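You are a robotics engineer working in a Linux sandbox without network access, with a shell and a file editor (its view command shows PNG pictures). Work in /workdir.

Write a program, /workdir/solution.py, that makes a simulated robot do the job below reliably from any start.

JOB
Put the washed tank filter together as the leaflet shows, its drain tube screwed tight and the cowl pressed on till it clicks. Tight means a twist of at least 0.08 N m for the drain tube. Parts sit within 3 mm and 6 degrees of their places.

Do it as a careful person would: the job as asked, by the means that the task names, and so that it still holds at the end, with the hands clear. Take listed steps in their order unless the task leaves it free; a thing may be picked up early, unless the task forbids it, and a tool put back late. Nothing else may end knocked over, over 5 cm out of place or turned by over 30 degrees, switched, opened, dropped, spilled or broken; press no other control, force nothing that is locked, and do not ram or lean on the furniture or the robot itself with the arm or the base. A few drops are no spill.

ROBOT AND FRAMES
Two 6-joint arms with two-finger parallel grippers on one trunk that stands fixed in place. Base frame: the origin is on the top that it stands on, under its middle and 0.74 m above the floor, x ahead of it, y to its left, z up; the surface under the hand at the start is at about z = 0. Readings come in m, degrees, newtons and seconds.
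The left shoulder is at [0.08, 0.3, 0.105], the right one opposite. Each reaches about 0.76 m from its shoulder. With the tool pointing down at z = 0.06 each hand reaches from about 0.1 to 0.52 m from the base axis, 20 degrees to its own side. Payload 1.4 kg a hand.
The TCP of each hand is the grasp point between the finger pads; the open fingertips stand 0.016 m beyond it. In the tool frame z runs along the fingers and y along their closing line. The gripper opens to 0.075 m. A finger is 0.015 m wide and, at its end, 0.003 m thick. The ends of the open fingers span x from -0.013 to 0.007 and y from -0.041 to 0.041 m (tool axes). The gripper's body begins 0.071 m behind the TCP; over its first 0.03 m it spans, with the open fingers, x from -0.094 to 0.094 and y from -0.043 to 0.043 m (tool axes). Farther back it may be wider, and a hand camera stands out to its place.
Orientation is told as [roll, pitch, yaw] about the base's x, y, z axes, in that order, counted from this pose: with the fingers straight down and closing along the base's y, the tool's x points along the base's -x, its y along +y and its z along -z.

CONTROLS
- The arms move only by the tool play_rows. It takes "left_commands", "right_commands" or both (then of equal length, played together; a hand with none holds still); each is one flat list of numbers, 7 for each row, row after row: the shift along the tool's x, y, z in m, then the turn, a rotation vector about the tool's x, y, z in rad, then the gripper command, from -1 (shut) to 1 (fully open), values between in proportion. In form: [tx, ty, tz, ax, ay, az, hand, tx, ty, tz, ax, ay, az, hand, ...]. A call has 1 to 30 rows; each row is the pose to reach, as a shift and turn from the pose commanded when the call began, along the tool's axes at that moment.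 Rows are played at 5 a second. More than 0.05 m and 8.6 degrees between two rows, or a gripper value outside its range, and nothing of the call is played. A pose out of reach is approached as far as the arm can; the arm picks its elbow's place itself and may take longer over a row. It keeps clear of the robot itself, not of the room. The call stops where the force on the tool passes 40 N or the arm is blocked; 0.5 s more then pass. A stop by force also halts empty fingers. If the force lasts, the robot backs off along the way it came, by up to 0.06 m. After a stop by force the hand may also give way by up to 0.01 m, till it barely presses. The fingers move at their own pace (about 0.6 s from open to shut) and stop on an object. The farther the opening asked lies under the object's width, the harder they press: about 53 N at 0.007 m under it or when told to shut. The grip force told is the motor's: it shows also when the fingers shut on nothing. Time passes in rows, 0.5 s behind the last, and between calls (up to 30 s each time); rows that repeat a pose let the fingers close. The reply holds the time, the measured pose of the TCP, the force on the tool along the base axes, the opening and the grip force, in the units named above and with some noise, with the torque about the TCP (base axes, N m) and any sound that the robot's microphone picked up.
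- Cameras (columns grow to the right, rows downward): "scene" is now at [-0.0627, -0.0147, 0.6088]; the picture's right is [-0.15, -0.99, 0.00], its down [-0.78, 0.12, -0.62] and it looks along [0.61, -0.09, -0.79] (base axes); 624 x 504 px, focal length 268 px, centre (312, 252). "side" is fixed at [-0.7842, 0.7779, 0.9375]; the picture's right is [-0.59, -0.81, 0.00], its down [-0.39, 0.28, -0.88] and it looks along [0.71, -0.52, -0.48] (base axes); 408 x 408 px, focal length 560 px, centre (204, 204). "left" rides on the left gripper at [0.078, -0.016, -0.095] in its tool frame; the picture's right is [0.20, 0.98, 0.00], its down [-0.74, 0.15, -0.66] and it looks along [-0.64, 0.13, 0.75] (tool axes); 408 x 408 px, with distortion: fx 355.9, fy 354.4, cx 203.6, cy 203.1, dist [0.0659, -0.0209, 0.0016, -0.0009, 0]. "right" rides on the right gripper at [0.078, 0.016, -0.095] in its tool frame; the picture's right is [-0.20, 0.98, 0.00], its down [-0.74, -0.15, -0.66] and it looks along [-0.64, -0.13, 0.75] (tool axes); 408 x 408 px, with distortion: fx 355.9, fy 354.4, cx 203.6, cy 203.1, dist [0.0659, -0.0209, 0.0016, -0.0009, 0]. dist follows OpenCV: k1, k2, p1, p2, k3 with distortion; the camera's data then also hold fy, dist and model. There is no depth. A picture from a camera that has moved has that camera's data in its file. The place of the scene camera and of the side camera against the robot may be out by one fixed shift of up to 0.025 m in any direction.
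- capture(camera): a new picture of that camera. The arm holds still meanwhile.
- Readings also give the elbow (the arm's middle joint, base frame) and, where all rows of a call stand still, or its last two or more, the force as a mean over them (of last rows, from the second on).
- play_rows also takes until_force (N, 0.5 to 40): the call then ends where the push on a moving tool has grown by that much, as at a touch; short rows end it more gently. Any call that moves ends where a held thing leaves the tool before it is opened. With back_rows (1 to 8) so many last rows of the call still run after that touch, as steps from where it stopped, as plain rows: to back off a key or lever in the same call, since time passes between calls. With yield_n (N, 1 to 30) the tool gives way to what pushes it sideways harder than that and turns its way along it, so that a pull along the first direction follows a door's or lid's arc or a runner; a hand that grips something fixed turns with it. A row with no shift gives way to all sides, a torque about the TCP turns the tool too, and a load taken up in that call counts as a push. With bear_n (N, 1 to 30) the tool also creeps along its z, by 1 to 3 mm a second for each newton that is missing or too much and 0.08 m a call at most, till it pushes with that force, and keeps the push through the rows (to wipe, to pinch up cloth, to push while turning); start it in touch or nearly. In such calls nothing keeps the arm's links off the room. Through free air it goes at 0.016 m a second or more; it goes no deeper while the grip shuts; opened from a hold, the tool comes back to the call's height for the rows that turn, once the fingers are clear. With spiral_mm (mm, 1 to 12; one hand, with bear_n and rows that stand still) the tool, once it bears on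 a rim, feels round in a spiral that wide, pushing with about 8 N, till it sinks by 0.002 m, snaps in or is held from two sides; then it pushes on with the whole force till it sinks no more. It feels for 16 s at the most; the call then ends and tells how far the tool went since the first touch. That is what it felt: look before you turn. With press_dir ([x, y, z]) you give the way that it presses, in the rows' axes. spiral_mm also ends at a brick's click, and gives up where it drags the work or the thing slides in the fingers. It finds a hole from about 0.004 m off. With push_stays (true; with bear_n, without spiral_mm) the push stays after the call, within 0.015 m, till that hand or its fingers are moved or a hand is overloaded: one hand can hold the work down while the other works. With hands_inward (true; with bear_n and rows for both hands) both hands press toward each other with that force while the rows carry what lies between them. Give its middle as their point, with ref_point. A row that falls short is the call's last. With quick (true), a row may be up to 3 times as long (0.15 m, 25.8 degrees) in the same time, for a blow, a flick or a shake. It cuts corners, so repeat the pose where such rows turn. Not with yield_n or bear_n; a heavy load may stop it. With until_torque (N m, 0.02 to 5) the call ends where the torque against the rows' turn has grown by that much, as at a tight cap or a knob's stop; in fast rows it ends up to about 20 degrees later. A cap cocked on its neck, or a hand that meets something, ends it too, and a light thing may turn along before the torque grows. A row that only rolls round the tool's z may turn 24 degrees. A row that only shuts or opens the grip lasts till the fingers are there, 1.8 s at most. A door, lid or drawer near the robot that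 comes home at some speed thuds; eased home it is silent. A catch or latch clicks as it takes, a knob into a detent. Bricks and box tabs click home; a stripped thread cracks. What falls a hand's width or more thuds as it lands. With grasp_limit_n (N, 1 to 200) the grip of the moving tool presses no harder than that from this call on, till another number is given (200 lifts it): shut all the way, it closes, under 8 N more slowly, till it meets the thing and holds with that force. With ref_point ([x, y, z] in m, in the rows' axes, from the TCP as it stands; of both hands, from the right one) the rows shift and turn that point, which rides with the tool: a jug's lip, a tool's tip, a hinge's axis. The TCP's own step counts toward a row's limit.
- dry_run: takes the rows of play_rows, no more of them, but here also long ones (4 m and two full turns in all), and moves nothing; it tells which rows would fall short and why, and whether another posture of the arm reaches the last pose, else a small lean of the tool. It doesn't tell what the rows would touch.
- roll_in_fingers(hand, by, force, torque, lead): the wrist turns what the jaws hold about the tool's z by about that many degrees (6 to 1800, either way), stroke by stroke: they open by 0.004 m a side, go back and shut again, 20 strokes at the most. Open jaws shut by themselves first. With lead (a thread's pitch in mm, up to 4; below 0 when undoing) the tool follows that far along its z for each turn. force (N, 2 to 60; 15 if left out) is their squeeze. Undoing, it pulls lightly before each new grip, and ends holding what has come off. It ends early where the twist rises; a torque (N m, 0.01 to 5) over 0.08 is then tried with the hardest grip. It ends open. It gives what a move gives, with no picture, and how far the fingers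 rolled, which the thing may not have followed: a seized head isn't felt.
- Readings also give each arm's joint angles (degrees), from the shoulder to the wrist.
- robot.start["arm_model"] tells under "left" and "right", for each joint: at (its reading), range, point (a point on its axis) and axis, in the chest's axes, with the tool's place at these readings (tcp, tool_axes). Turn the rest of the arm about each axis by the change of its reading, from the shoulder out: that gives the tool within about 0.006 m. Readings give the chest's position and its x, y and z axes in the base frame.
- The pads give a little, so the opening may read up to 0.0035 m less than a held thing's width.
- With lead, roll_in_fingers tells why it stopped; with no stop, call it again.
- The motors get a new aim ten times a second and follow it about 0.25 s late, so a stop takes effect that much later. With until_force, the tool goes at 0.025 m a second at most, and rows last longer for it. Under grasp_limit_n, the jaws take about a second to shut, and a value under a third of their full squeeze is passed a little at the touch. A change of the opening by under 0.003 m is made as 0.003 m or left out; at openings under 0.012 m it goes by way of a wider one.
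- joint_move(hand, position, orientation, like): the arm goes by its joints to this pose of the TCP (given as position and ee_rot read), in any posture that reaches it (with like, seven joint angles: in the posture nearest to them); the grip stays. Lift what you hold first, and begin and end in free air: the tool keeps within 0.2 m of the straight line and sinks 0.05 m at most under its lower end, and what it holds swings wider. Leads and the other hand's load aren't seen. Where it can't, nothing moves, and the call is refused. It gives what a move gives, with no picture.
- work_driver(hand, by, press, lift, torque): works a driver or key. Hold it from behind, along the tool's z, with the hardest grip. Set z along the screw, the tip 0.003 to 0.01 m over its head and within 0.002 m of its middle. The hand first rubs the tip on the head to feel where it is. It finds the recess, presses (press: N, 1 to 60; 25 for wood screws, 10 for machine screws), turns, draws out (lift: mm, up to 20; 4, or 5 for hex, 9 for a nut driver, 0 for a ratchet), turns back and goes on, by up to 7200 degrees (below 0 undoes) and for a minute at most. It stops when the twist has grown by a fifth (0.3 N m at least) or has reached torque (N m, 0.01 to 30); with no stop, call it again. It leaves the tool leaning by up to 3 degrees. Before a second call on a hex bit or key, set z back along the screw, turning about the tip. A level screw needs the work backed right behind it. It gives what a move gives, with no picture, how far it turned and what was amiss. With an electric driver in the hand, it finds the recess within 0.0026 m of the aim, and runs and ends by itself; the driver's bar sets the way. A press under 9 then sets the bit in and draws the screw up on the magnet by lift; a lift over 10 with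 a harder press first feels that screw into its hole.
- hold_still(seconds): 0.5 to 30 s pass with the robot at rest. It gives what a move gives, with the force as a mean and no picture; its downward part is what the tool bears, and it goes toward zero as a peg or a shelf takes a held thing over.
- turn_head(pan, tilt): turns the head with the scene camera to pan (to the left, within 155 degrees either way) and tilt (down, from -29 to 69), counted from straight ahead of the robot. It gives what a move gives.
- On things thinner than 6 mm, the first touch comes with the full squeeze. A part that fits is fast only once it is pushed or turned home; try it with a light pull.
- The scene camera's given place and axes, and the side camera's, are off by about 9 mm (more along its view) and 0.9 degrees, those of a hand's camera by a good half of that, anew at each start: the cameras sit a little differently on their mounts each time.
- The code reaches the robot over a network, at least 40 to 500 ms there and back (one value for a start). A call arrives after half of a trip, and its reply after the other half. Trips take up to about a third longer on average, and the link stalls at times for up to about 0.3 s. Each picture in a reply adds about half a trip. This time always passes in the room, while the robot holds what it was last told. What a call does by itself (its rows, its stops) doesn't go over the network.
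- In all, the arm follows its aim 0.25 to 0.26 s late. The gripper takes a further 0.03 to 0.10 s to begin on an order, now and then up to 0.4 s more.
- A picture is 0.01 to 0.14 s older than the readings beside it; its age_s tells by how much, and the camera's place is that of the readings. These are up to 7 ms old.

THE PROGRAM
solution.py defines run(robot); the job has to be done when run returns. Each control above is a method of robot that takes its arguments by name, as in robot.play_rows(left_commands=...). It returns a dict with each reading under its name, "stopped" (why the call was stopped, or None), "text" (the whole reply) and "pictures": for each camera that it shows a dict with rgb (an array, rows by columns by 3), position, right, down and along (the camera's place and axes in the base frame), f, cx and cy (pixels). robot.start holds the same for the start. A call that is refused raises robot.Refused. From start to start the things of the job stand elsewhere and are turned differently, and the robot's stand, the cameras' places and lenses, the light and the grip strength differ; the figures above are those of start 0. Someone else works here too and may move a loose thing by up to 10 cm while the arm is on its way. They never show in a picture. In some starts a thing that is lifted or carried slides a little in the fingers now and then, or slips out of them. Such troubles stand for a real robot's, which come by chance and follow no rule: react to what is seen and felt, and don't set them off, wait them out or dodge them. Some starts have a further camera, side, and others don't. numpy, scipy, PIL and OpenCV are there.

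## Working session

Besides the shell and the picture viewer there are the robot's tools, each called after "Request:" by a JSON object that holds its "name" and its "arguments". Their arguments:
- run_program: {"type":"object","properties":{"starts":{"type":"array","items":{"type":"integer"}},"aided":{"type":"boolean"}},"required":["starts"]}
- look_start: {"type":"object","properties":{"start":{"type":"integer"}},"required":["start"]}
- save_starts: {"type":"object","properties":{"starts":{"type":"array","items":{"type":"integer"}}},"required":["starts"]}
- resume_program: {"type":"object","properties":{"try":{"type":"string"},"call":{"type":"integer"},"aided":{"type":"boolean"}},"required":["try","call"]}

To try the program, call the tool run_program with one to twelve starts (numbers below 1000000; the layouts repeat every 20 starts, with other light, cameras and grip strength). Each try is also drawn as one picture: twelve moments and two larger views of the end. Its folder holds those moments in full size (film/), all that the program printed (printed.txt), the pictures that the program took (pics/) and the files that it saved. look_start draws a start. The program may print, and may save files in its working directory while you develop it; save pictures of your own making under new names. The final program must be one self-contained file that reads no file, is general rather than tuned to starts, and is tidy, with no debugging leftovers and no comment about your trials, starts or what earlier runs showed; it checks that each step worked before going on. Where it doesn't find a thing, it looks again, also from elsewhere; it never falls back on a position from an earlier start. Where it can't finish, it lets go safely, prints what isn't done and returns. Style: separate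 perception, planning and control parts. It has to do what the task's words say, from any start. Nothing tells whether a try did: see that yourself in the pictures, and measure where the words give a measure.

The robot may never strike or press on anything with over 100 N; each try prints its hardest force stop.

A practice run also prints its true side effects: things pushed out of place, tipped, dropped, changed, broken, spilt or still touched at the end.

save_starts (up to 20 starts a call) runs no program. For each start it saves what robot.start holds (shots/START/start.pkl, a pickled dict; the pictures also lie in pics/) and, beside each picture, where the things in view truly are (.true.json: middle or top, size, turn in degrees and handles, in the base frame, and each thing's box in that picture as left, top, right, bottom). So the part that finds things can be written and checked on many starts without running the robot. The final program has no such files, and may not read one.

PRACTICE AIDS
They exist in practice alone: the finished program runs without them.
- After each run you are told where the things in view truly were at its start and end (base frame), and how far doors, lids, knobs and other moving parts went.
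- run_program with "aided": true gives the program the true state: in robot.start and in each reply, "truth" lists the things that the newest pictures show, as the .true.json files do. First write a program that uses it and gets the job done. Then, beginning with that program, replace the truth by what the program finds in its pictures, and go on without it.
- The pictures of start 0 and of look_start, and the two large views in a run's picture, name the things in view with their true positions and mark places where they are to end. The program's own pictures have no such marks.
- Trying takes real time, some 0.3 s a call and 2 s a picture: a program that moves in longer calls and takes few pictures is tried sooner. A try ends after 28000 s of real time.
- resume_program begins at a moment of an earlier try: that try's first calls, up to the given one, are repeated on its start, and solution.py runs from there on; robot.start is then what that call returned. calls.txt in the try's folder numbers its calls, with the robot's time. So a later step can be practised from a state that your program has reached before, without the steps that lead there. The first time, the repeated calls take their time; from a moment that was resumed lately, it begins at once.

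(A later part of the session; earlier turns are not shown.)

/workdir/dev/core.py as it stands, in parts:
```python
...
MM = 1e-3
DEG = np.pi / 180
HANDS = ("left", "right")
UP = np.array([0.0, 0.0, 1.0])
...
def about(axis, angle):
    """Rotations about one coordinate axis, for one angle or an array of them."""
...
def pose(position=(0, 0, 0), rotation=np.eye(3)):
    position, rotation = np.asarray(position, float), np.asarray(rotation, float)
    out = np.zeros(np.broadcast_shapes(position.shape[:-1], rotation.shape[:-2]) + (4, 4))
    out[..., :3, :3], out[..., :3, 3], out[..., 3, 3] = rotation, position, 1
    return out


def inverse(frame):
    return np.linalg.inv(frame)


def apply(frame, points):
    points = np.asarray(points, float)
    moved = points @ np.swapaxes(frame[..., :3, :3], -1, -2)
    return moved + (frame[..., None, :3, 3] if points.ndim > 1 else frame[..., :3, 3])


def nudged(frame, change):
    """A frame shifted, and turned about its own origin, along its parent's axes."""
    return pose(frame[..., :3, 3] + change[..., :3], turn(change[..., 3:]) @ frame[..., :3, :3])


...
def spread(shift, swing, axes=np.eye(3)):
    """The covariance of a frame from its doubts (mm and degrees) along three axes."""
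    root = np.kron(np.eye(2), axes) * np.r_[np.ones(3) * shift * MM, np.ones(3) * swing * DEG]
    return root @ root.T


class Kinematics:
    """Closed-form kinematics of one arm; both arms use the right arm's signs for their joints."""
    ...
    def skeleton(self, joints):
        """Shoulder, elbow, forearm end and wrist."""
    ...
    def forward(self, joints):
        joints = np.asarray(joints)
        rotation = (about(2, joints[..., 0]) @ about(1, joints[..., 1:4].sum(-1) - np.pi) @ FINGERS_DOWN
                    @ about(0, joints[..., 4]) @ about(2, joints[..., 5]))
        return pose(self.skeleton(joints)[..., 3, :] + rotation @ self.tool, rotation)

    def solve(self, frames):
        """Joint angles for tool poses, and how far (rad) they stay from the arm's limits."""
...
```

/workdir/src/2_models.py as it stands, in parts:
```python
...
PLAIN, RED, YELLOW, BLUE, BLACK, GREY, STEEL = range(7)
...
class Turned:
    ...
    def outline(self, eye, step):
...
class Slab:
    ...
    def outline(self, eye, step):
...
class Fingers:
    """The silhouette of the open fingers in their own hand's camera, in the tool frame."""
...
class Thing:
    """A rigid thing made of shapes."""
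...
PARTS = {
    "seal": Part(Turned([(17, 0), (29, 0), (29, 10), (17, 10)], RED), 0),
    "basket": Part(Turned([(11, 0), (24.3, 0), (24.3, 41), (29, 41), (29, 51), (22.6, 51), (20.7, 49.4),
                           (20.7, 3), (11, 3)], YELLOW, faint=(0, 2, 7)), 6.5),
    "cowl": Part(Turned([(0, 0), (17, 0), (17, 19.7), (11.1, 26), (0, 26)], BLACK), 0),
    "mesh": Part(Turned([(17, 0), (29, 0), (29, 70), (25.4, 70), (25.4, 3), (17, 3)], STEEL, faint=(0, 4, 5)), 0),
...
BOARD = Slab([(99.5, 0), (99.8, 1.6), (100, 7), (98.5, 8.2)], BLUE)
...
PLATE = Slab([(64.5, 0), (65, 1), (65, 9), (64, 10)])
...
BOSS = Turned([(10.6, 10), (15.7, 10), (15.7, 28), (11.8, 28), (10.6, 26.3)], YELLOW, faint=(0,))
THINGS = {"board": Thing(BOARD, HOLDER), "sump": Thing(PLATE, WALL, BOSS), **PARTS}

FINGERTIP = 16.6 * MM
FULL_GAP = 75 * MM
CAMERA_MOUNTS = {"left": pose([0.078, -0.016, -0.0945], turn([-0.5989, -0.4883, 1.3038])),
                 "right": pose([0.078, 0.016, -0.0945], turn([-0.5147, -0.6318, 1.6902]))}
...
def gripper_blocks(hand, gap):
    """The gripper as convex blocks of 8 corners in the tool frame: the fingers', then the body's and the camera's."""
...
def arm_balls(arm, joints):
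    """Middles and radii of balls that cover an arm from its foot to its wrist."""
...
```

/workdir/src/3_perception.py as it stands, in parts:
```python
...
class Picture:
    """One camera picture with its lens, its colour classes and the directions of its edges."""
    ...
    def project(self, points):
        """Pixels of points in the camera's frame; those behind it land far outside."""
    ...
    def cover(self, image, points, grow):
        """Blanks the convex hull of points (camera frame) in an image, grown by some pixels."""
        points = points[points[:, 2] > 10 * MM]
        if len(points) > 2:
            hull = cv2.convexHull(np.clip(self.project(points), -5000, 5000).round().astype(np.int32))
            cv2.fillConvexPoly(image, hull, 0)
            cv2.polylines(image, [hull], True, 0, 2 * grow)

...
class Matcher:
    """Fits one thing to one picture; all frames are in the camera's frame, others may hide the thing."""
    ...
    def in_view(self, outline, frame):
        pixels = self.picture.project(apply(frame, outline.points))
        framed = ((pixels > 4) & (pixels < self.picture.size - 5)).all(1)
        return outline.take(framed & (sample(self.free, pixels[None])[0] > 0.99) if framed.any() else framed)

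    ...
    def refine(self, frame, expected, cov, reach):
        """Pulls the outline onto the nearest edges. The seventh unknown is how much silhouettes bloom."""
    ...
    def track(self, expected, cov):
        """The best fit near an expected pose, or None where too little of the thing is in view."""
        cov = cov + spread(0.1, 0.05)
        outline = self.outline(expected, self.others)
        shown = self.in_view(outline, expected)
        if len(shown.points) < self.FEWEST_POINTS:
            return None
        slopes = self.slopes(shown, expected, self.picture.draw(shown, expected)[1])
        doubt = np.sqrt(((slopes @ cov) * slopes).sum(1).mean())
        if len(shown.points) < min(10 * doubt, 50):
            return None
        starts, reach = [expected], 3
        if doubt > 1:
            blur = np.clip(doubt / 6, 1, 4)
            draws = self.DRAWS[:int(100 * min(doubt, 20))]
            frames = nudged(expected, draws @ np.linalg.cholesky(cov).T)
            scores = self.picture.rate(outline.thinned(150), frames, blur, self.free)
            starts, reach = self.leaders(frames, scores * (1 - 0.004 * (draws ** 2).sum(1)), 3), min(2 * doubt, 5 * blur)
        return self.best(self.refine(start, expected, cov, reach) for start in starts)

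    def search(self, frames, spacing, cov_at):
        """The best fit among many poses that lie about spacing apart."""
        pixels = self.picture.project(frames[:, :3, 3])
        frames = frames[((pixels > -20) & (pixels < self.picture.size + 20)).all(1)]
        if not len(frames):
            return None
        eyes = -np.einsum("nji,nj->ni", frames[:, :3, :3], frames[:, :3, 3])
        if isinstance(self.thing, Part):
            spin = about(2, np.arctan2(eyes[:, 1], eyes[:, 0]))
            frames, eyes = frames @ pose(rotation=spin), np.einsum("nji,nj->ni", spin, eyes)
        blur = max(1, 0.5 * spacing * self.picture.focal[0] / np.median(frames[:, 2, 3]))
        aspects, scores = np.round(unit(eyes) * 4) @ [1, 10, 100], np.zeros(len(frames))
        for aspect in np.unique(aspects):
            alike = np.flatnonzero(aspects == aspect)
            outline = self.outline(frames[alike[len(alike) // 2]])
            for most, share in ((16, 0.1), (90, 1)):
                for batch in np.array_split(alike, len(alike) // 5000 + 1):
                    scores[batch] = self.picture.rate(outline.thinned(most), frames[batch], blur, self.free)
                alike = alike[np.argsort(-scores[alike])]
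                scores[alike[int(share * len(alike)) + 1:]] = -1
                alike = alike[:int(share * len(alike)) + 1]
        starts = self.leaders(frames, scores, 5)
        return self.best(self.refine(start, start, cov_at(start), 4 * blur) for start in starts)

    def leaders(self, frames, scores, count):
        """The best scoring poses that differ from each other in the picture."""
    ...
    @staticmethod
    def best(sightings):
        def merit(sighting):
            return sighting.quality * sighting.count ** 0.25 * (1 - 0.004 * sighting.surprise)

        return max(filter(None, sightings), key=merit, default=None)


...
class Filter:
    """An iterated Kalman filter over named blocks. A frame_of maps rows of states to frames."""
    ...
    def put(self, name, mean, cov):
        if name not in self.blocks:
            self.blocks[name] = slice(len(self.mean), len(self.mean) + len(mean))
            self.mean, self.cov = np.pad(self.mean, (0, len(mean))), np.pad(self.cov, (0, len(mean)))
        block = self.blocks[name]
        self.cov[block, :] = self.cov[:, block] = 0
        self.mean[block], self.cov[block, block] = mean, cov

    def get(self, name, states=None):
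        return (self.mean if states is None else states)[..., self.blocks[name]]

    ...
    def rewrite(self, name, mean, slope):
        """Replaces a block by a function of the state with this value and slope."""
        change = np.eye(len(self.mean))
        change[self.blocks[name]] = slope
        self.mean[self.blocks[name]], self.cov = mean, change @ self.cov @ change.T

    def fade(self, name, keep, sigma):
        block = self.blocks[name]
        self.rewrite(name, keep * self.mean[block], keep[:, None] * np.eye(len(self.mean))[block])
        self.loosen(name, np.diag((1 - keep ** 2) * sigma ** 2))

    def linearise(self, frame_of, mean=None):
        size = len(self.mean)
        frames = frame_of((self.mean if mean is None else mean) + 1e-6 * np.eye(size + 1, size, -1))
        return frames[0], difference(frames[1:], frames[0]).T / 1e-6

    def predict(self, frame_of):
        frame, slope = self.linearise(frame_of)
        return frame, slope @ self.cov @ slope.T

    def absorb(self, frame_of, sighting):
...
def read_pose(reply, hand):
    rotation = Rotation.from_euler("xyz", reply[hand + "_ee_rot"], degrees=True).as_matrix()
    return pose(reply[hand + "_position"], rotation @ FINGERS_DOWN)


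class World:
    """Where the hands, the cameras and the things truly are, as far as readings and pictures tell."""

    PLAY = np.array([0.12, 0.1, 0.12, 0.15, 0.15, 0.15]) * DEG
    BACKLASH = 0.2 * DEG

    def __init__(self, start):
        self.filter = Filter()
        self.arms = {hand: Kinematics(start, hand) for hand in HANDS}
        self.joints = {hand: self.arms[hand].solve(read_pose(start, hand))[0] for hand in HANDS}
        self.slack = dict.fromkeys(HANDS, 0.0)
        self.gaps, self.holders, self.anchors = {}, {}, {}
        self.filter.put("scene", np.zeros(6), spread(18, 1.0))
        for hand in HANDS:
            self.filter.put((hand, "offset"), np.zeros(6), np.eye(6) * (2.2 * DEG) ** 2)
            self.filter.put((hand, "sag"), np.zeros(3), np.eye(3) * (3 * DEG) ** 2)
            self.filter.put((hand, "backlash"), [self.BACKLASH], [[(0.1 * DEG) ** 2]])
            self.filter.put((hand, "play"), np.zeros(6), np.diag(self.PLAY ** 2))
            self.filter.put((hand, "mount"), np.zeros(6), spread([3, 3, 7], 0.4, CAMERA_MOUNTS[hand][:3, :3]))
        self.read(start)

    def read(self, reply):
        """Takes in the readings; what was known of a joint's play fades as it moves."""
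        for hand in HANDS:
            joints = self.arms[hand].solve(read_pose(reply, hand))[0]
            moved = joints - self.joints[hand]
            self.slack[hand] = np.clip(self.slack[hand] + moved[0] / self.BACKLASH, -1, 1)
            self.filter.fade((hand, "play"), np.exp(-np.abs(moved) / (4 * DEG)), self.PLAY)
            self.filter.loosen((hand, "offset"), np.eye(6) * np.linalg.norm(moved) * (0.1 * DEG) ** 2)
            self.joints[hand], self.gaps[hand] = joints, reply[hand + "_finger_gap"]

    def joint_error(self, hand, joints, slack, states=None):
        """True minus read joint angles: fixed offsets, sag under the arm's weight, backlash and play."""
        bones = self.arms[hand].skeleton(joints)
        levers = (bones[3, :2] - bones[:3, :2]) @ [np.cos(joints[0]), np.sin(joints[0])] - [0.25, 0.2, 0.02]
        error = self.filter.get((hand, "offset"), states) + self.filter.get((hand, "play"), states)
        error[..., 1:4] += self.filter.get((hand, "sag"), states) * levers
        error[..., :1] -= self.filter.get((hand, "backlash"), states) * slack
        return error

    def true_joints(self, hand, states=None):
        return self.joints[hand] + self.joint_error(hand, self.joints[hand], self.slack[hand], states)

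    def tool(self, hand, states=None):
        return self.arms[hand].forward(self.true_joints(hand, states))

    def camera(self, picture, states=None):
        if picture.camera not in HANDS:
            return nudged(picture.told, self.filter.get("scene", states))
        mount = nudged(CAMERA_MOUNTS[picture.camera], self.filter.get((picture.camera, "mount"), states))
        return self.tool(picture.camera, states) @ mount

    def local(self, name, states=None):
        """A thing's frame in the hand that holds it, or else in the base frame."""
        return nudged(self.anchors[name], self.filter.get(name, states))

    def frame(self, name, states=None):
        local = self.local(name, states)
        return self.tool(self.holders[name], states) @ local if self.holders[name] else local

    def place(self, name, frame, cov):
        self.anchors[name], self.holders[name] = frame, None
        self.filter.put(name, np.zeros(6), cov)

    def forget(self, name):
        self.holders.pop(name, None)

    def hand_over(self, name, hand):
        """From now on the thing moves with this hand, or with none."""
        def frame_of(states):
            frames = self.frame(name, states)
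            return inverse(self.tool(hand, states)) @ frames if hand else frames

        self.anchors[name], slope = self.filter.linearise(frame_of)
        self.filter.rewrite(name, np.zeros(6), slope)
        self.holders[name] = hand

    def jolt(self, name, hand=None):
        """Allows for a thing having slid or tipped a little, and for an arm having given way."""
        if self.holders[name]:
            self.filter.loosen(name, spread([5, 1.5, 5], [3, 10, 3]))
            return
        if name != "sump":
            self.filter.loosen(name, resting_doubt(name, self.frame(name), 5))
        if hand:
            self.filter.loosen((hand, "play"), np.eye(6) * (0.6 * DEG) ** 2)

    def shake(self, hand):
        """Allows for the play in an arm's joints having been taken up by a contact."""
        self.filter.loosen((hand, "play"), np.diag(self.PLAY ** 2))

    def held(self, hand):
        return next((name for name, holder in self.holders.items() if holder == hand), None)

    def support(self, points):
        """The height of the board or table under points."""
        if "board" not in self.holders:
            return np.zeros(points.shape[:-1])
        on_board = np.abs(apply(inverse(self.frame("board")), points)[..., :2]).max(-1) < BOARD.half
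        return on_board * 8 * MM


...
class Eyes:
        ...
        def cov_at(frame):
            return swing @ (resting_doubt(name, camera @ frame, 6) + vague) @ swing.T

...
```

View /tmp/s.png

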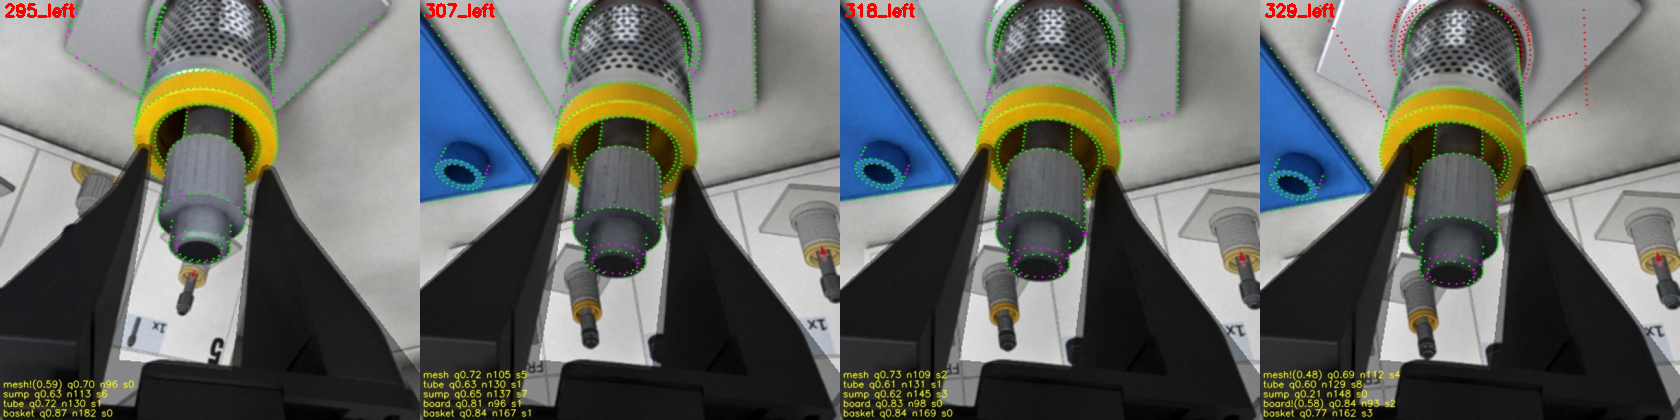

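```bash
cd /workdir
python3 - <<'EOF'
p='src/3_perception.py'; s=open(p).read()
head=s[:s.index('class World:')]
s=head+'''class World:
    """Where the hands, the cameras and the things truly are, as far as readings and pictures tell.

    Each known thing has a carrier that it moves with: a hand, the sump, or None for the table.
    """

    PLAY = np.array([0.12, 0.1, 0.12, 0.15, 0.15, 0.15]) * DEG
    BACKLASH = 0.2 * DEG

    def __init__(self, start):
        self.filter = Filter()
        self.arms = {hand: Kinematics(start, hand) for hand in HANDS}
        self.joints = {hand: self.arms[hand].solve(read_pose(start, hand))[0] for hand in HANDS}
        self.slack = dict.fromkeys(HANDS, 0.0)
        self.gaps, self.carriers, self.anchors = {}, {}, {}
        self.filter.put("scene", np.zeros(6), spread(18, 1.0))
        for hand in HANDS:
            self.filter.put((hand, "offset"), np.zeros(6), np.eye(6) * (2.2 * DEG) ** 2)
            self.filter.put((hand, "sag"), np.zeros(3), np.eye(3) * (3 * DEG) ** 2)
            self.filter.put((hand, "backlash"), [self.BACKLASH], [[(0.1 * DEG) ** 2]])
            self.filter.put((hand, "play"), np.zeros(6), np.diag(self.PLAY ** 2))
            self.filter.put((hand, "mount"), np.zeros(6), spread([3, 3, 7], 0.4, CAMERA_MOUNTS[hand][:3, :3]))
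        self.read(start)

    def read(self, reply):
        """Takes in the readings; what was known of a joint's play fades as it moves."""
        for hand in HANDS:
            joints = self.arms[hand].solve(read_pose(reply, hand))[0]
            moved = joints - self.joints[hand]
            self.slack[hand] = np.clip(self.slack[hand] + moved[0] / self.BACKLASH, -1, 1)
            self.filter.fade((hand, "play"), np.exp(-np.abs(moved) / (4 * DEG)), self.PLAY)
            self.filter.loosen((hand, "offset"), np.eye(6) * np.linalg.norm(moved) * (0.1 * DEG) ** 2)
            self.joints[hand], self.gaps[hand] = joints, reply[hand + "_finger_gap"]

    def joint_error(self, hand, joints, slack, states=None):
        """True minus read joint angles: fixed offsets, sag under the arm's weight, backlash and play."""
        bones = self.arms[hand].skeleton(joints)
        levers = (bones[3, :2] - bones[:3, :2]) @ [np.cos(joints[0]), np.sin(joints[0])] - [0.25, 0.2, 0.02]
        error = self.filter.get((hand, "offset"), states) + self.filter.get((hand, "play"), states)
        error[..., 1:4] += self.filter.get((hand, "sag"), states) * levers
        error[..., :1] -= self.filter.get((hand, "backlash"), states) * slack
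        return error

    def true_joints(self, hand, states=None):
        return self.joints[hand] + self.joint_error(hand, self.joints[hand], self.slack[hand], states)

    def tool(self, hand, states=None):
        return self.arms[hand].forward(self.true_joints(hand, states))

    def camera(self, picture, states=None):
        if picture.camera not in HANDS:
            return nudged(picture.told, self.filter.get("scene", states))
        mount = nudged(CAMERA_MOUNTS[picture.camera], self.filter.get((picture.camera, "mount"), states))
        return self.tool(picture.camera, states) @ mount

    def local(self, name, states=None):
        """A thing's frame in that of its carrier."""
        return nudged(self.anchors[name], self.filter.get(name, states))

    def _carrier_frame(self, carrier, states):
        if carrier is None:
            return np.eye(4)
        return self.tool(carrier, states) if carrier in HANDS else self.frame(carrier, states)

    def frame(self, name, states=None):
        return self._carrier_frame(self.carriers[name], states) @ self.local(name, states)

    def knows(self, name):
        return name in self.carriers

    def holder(self, name):
        return self.carriers[name] if self.carriers.get(name) in HANDS else None

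    def carried(self, carrier):
        return [name for name in self.carriers if self.carriers[name] == carrier]

    def place(self, name, frame, cov):
        self.anchors[name], self.carriers[name] = frame, None
        self.filter.put(name, np.zeros(6), cov)

    def forget(self, name):
        self.carriers.pop(name, None)

    def hand_over(self, name, carrier):
        def frame_of(states):
            return inverse(self._carrier_frame(carrier, states)) @ self.frame(name, states)

        self.anchors[name], slope = self.filter.linearise(frame_of)
        self.filter.rewrite(name, np.zeros(6), slope)
        self.carriers[name] = carrier

    def loosen(self, name, shift, swing):
        """Allows for a thing having moved by some mm and degrees along its carrier's axes."""
        self.filter.loosen(name, spread(shift, swing))

    def jolt(self, name):
        """Allows for a thing having slid or tipped in the hand or where it rests."""
        if self.holder(name):
            self.loosen(name, [5, 1.5, 5], [3, 10, 3])
        else:
            self.filter.loosen(name, resting_doubt(name, self.frame(name), 5))

    def shake(self, hand, times=1):
        """Allows for the play in an arm's joints having been taken up by a contact."""
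        self.filter.loosen((hand, "play"), np.diag((times * self.PLAY) ** 2))

    def support(self, points):
        """The height of the table, the board or the sump's plate under points."""
        heights = np.zeros(points.shape[:-1])
        for name, slab, top in (("board", BOARD, 8 * MM), ("sump", PLATE, PLATE.top)):
            if self.knows(name):
                heights[np.abs(apply(inverse(self.frame(name)), points)[..., :2]).max(-1) < slab.half] = top
        return heights


def stance_of(frame):
    return "upright" if frame[2, 2] > 0.7 else "inverted" if frame[2, 2] < -0.7 else "lying"


def resting_body(name, stance):
    """A part's frame when it rests with its middle over the origin."""
    part = PARTS[name]
    tipped = about(1, {"upright": 0, "inverted": np.pi, "lying": np.pi / 2 - part.lying_slope}[stance])
    return pose([-tipped[0, 2] * part.height / 2, 0, -(part.skin @ tipped[2]).min()], tipped)


def grid(middle, span, spacing):
    axes = [np.arange(at - span, at + span, spacing) for at in middle[:2]]
    return np.stack(np.meshgrid(*axes, [0.0]), -1).reshape(-1, 3)


def resting_poses(world, name, stance, spots, spacing):
    """The poses in which a thing may rest on some spots: 'upright', 'lying', 'inverted' or 'stacked' on the sump."""
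    if name not in PARTS:
        return pose(spots[:, None], about(2, np.arange(-45, 45, 5) * DEG)).reshape(-1, 4, 4)
    if stance == "stacked":
        spots = spots[np.linalg.norm(spots - world.frame("sump")[:3, 3], axis=1) < 15 * MM]
        return pose(spots[:, None] + np.outer(np.arange(*STACK_HEIGHTS[name], 3) * MM, UP)).reshape(-1, 4, 4)
    headings = np.arange(0, 2 * np.pi, 2.5 * spacing / PARTS[name].height) if stance == "lying" else [0.0]
    spots = spots + np.outer(world.support(spots), UP)
    return (pose(spots[:, None], about(2, headings)) @ resting_body(name, stance)).reshape(-1, 4, 4)


def resting_doubt(name, frame, sideways, askew=False):
    """How well a resting thing's pose is known when its place is known to some mm; askew, it may lean on something."""
    if name not in PARTS:
        return spread([sideways, sideways, 0.2], [0.1, 0.1, 4])
    if askew:
        return spread([sideways, sideways, 5], 8)
    if stance_of(frame) == "lying":
        return spread([sideways, sideways, 3], [2.5, 2.5, 6])
    lean = 2 if name == "tube" else 0.4
    return spread([sideways, sideways, 0.3], [lean, lean, 0.1])


class Eyes:
    """Reads pictures into the world's estimate. A fit's quality tells whether a thing is there."""

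    GONE, GOOD, CLEAR, SURE = 0.25, 0.4, 0.55, 0.8

    def __init__(self, world):
        self.world = world

    def open(self, camera, data):
        """A picture in which what the robot itself covers is marked."""
        picture, world = Picture(camera, data), self.world
        to_camera = inverse(world.camera(picture))
        for hand in HANDS:
            for block in np.concatenate(gripper_blocks(hand, world.gaps[hand]))[:9 if hand == camera else None]:
                picture.cover(picture.free, apply(to_camera @ world.tool(hand), block), 3)
            middles, radii = arm_balls(world.arms[hand], world.true_joints(hand))
            ring = about(2, np.arange(8) * 45 * DEG)[:, :, 0]
            balls = apply(to_camera, middles)[:, None] + 0.8 * radii[:, None, None] * ring
            for pair in zip(balls, balls[1:]) if hand != camera else ():
                picture.cover(picture.free, np.concatenate(pair), 1)
        return picture

    def calibrate(self, hand, data):
        """Learns from the open fingers' silhouette where the camera sits on its hand."""
        picture, world = Picture(hand, data), self.world
        picture.free[int(0.85 * picture.size[1]):] = 0

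        def frame_of(states):
            return inverse(world.camera(picture, states)) @ world.tool(hand, states)

        matcher = Matcher(picture, Thing(Fingers(world.gaps[hand])), [], picture.free)
        self._accept(frame_of, matcher.track(*world.filter.predict(frame_of)))

    def _accept(self, frame_of, sighting):
        good = sighting is not None and sighting.quality > self.GOOD and sighting.surprise < 60
        if good:
            self.world.filter.absorb(frame_of, sighting)
        return good

    def _matcher(self, picture, name, free):
        to_camera = inverse(self.world.camera(picture))
        others = [(THINGS[other], to_camera @ self.world.frame(other)) for other in self.world.carriers if other != name]
        return Matcher(picture, THINGS[name], others, free)

    def _frame_of(self, picture, name):
        return lambda states: inverse(self.world.camera(picture, states)) @ self.world.frame(name, states)

    def follow(self, picture):
        """Tracks all things and gives their qualities; those that the picture can't judge are left out."""
        def plainness(name):
            matcher, frame = self._matcher(picture, name, picture.free), self._frame_of(picture, name)(None)
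            shown = matcher.in_view(matcher.outline(frame, matcher.others), frame)
            return len(shown.points) + 3 * np.isin(shown.tint, (RED, YELLOW, BLUE)).sum()

        qualities = {}
        for name in sorted(self.world.carriers, key=plainness, reverse=True):
            placed = any(quality > self.GOOD and not self.world.holder(other) for other, quality in qualities.items())
            quality = self._track(picture, name, placed or picture.camera not in HANDS)
            if quality is not None:
                qualities[name] = quality
        return qualities

    def _track(self, picture, name, camera_placed):
        """Fits the thing where expected, and also as if it or the arm had been jolted."""
        world, frame_of = self.world, self._frame_of(picture, name)
        matcher = self._matcher(picture, name, picture.free)
        sighting = matcher.track(*world.filter.predict(frame_of))
        quality = sighting.quality if sighting else 0
        if quality < self.SURE:
            calm = world.filter.cov.copy()
            if name != "sump" or quality < self.GOOD:
                world.jolt(name)
            if not camera_placed and not world.holder(name):
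                world.shake(picture.camera, 4)
            wider = matcher.track(*world.filter.predict(frame_of))
            if wider and wider.count > 40 and wider.quality > max(self.GOOD, quality + (0.2 if name == "sump" else 0.1)):
                sighting = wider
            else:
                world.filter.cov = calm
        if self._accept(frame_of, sighting):
            return sighting.quality
        return min(quality, self.GOOD) if sighting and sighting.count > 50 else None

    def find(self, picture, name, stances, middle, span, least=GOOD):
        """Searches a square of the table for a thing, whatever was believed of it before."""
        world = self.world
        camera, doubt = world.filter.predict(lambda states: world.camera(picture, states))
        to_camera, free = inverse(camera), picture.free.copy()
        spacing = 4 * MM if name in PARTS else 6 * MM
        spots = grid(middle, span, spacing)
        pixels = picture.project(apply(to_camera, spots))
        spots = spots[((pixels > -picture.size / 4) & (pixels < 1.25 * picture.size)).all(1)]
        for other in set(world.carried(None)) & PARTS.keys() - {name}:
            picture.cover(free, apply(to_camera @ world.frame(other), PARTS[other].skin), 1)
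        matcher, swing = self._matcher(picture, name, free), np.kron(np.eye(2), to_camera[:3, :3])
        vague = spread(1, 0.3) if world.knows("board") else doubt
        fits = []
        for stance in stances:
            frames = resting_poses(world, name, stance, spots, spacing)
            for start in matcher.search(to_camera @ frames, spacing):
                rest = camera @ start
                for askew in (False, True) if "stacked" in stances else (False,):
                    cov = resting_doubt(name, rest, 6, askew) + vague
                    sighting = matcher.refine(start, start, swing @ cov @ swing.T, matcher.reach(start, spacing))
                    if sighting and sighting.quality > least:
                        fits.append((Matcher.merit(sighting) * (0.85 if askew else 1), sighting, rest, askew))
        if fits:
            _, sighting, rest, askew = max(fits, key=lambda fit: fit[0])
            world.place(name, rest, resting_doubt(name, rest, 40, askew))
            world.filter.absorb(self._frame_of(picture, name), sighting)
        return bool(fits)
'''
s=s.replace('''        return self.best(self.refine(start, expected, cov, reach) for start in starts)

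    def search(self, frames, spacing, cov_at):
        """The best fit among many poses that lie about spacing apart."""
        pixels = self.picture.project(frames[:, :3, 3])
        frames = frames[((pixels > -20) & (pixels < self.picture.size + 20)).all(1)]
        if not len(frames):
            return None
''','''        return max(filter(None, (self.refine(start, expected, cov, reach) for start in starts)), key=self.merit, default=None)

    def reach(self, frame, spacing):
        """How many pixels a fit may have to go from a pose on a grid of this spacing."""
        return max(4, 2 * spacing * self.picture.focal[0] / frame[2, 3])

    def search(self, frames, spacing):
        """The likeliest few of many poses that lie about spacing apart."""
        pixels = self.picture.project(frames[:, :3, 3])
        frames = frames[((pixels > -20) & (pixels < self.picture.size + 20)).all(1)]
        if not len(frames):
            return []
''')
s=s.replace('''        blur = max(1, 0.5 * spacing * self.picture.focal[0] / np.median(frames[:, 2, 3]))
''','''        blur = self.reach(np.median(frames, 0), spacing) / 4
''')
s=s.replace('''        starts = self.leaders(frames, scores, 5)
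        return self.best(self.refine(start, start, cov_at(start), 4 * blur) for start in starts)
''','''        return self.leaders(frames, scores, 5)
''')
s=s.replace('''    def best(sightings):
        def merit(sighting):
            return sighting.quality * sighting.count ** 0.25 * (1 - 0.004 * sighting.surprise)

        return max(filter(None, sightings), key=merit, default=None)
''','''    def merit(sighting):
        return sighting.quality * sighting.count ** 0.25 * (1 - 0.004 * sighting.surprise)
''')
open(p,'w').write(s)
p='src/2_models.py'; s=open(p).read()
s=s.replace('''**PARTS}
''','''**PARTS}

# The heights over the table between which a part's foot can come to rest on the stack: in its place, and on the rim above.
STACK_HEIGHTS = {"seal": (10, 30), "mesh": (20, 30), "basket": (50, 93), "tube": (14, 56), "cowl": (141, 154)}
''')
open(p,'w').write(s)
EOF
cat tools/t_scene.py tools/t_plan.py tools/mkworlds.py
```

```text
exec(open('/workdir/tools/ld.py').read())
import sys
ims=[]
for s in range(int(sys.argv[1]),int(sys.argv[2])):
    st=pickle.load(open(f'shots/{s}/start.pkl','rb')); w=World(st); e=Eyes(w); t=time.time()
    for h in HANDS: e.calibrate(h,st['pictures'][h])
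    print(s,[(float(round(d[2].quality,2)),round(d[2].surprise)) for d in DBG['draw']],end=' '); DBG['draw']=[]
    p=e.open('scene',st['pictures']['scene'])
    for n in THINGS:
        if n in PARTS and 'board' in w.holders: e.find(p,n,('upright','lying') if n=='tube' else ('upright',),w.frame('board')[:2,3],(.12,.12))
        else: e.find(p,n)
    c=p.project(apply(inverse(w.camera(p)),w.frame('board')[:3,3]+[0.02,.08,0])) if 'board' in w.holders else np.array([300,250])
    im,tx=overlay(p,2.2,(c[0]-105,c[1]-70,c[0]+105,c[1]+90)); ims.append(im); print(tx,'%.1fs'%(time.time()-t))
sheet(ims,4)
exec(open('/workdir/tools/ld.py').read())
import sys
def stock(s):
    f=f'/tmp/world{s}.pkl'
    if os.path.exists(f): return pickle.load(open(f,'rb'))
    st=pickle.load(open(f'shots/{s}/start.pkl','rb')); w=World(st); e=Eyes(w)
    p=e.open('scene',st['pictures']['scene'])
    for n in THINGS:
        if n in PARTS: e.find(p,n,('upright','lying') if n=='tube' else ('upright',),w.frame('board')[:2,3],(.12,.12))
        else: e.find(p,n)
    pickle.dump(w,open(f,'wb')); return w
for s in map(int,sys.argv[1:]):
    w=stock(s); print('==',s,'sump',w.frame('sump')[:2,3],'board',w.frame('board')[:2,3])
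    for h in HANDS: w.joints[h]=w.arms[h].solve(parking_pose(w,h))[0]
    j=Job.__new__(Job); j.world=w
    for n in ('seal','mesh','basket','tube','cowl'):
        seat,d=j.seat(n)
        try: plan_grasp(w,n,seat,d)
        except StepFailed as e: print('FAIL',e)
        w.place(n,seat,spread(1,1))
print(w.arms['left'].solve(parking_pose(w,'left'))[0]/DEG, w.arms['left'].limits/DEG)
exec(open('/workdir/tools/ld.py').read())
import sys
for s in range(20):
    st=pickle.load(open(f'/workdir/shots/{s}/start.pkl','rb'))
    w=World(st); e=Eyes(w)
    for h in HANDS: e.calibrate(h,st['pictures'][h])
    p=e.open('scene',st['pictures']['scene']); ok=[]
    for n in THINGS:
        DBG['draw']=[]
        r=e.find(p,n,('upright','lying') if n=='tube' else ('upright',),w.frame('board')[:2,3],(.12,.12)) if n in PARTS else e.find(p,n)
        ok.append('%s %s'%(n,'%.2f'%DBG['draw'][-1][2].quality if DBG['draw'] else None))
    pickle.dump(freeze(w),open(f'/workdir/dev/world{s}.pkl','wb'))
    line=''
    for h in HANDS:
        K=w.arms[h]; S=w.frame('sump')[:3,3]; a=np.arctan2(*(S-K.base)[1::-1]); sp=np.arange(-130,131,10)
        for z in (.04,.135,.15):
            q,m=K.solve(pose(S*[1,1,0]+[0,0,z],about(2,a+sp*DEG)@FINGERS_DOWN)); g=sp[m>4*DEG]
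            line+=' %s z%.3f %s m%.0f'%(h[0],z,(g.min(),g.max()) if len(g) else None,m[13]/DEG)
    print(s,S[:2]*1e3,line.replace('np.int64',''),'|',' '.join(ok),flush=True)
print(K.limits/DEG,K.base)
```

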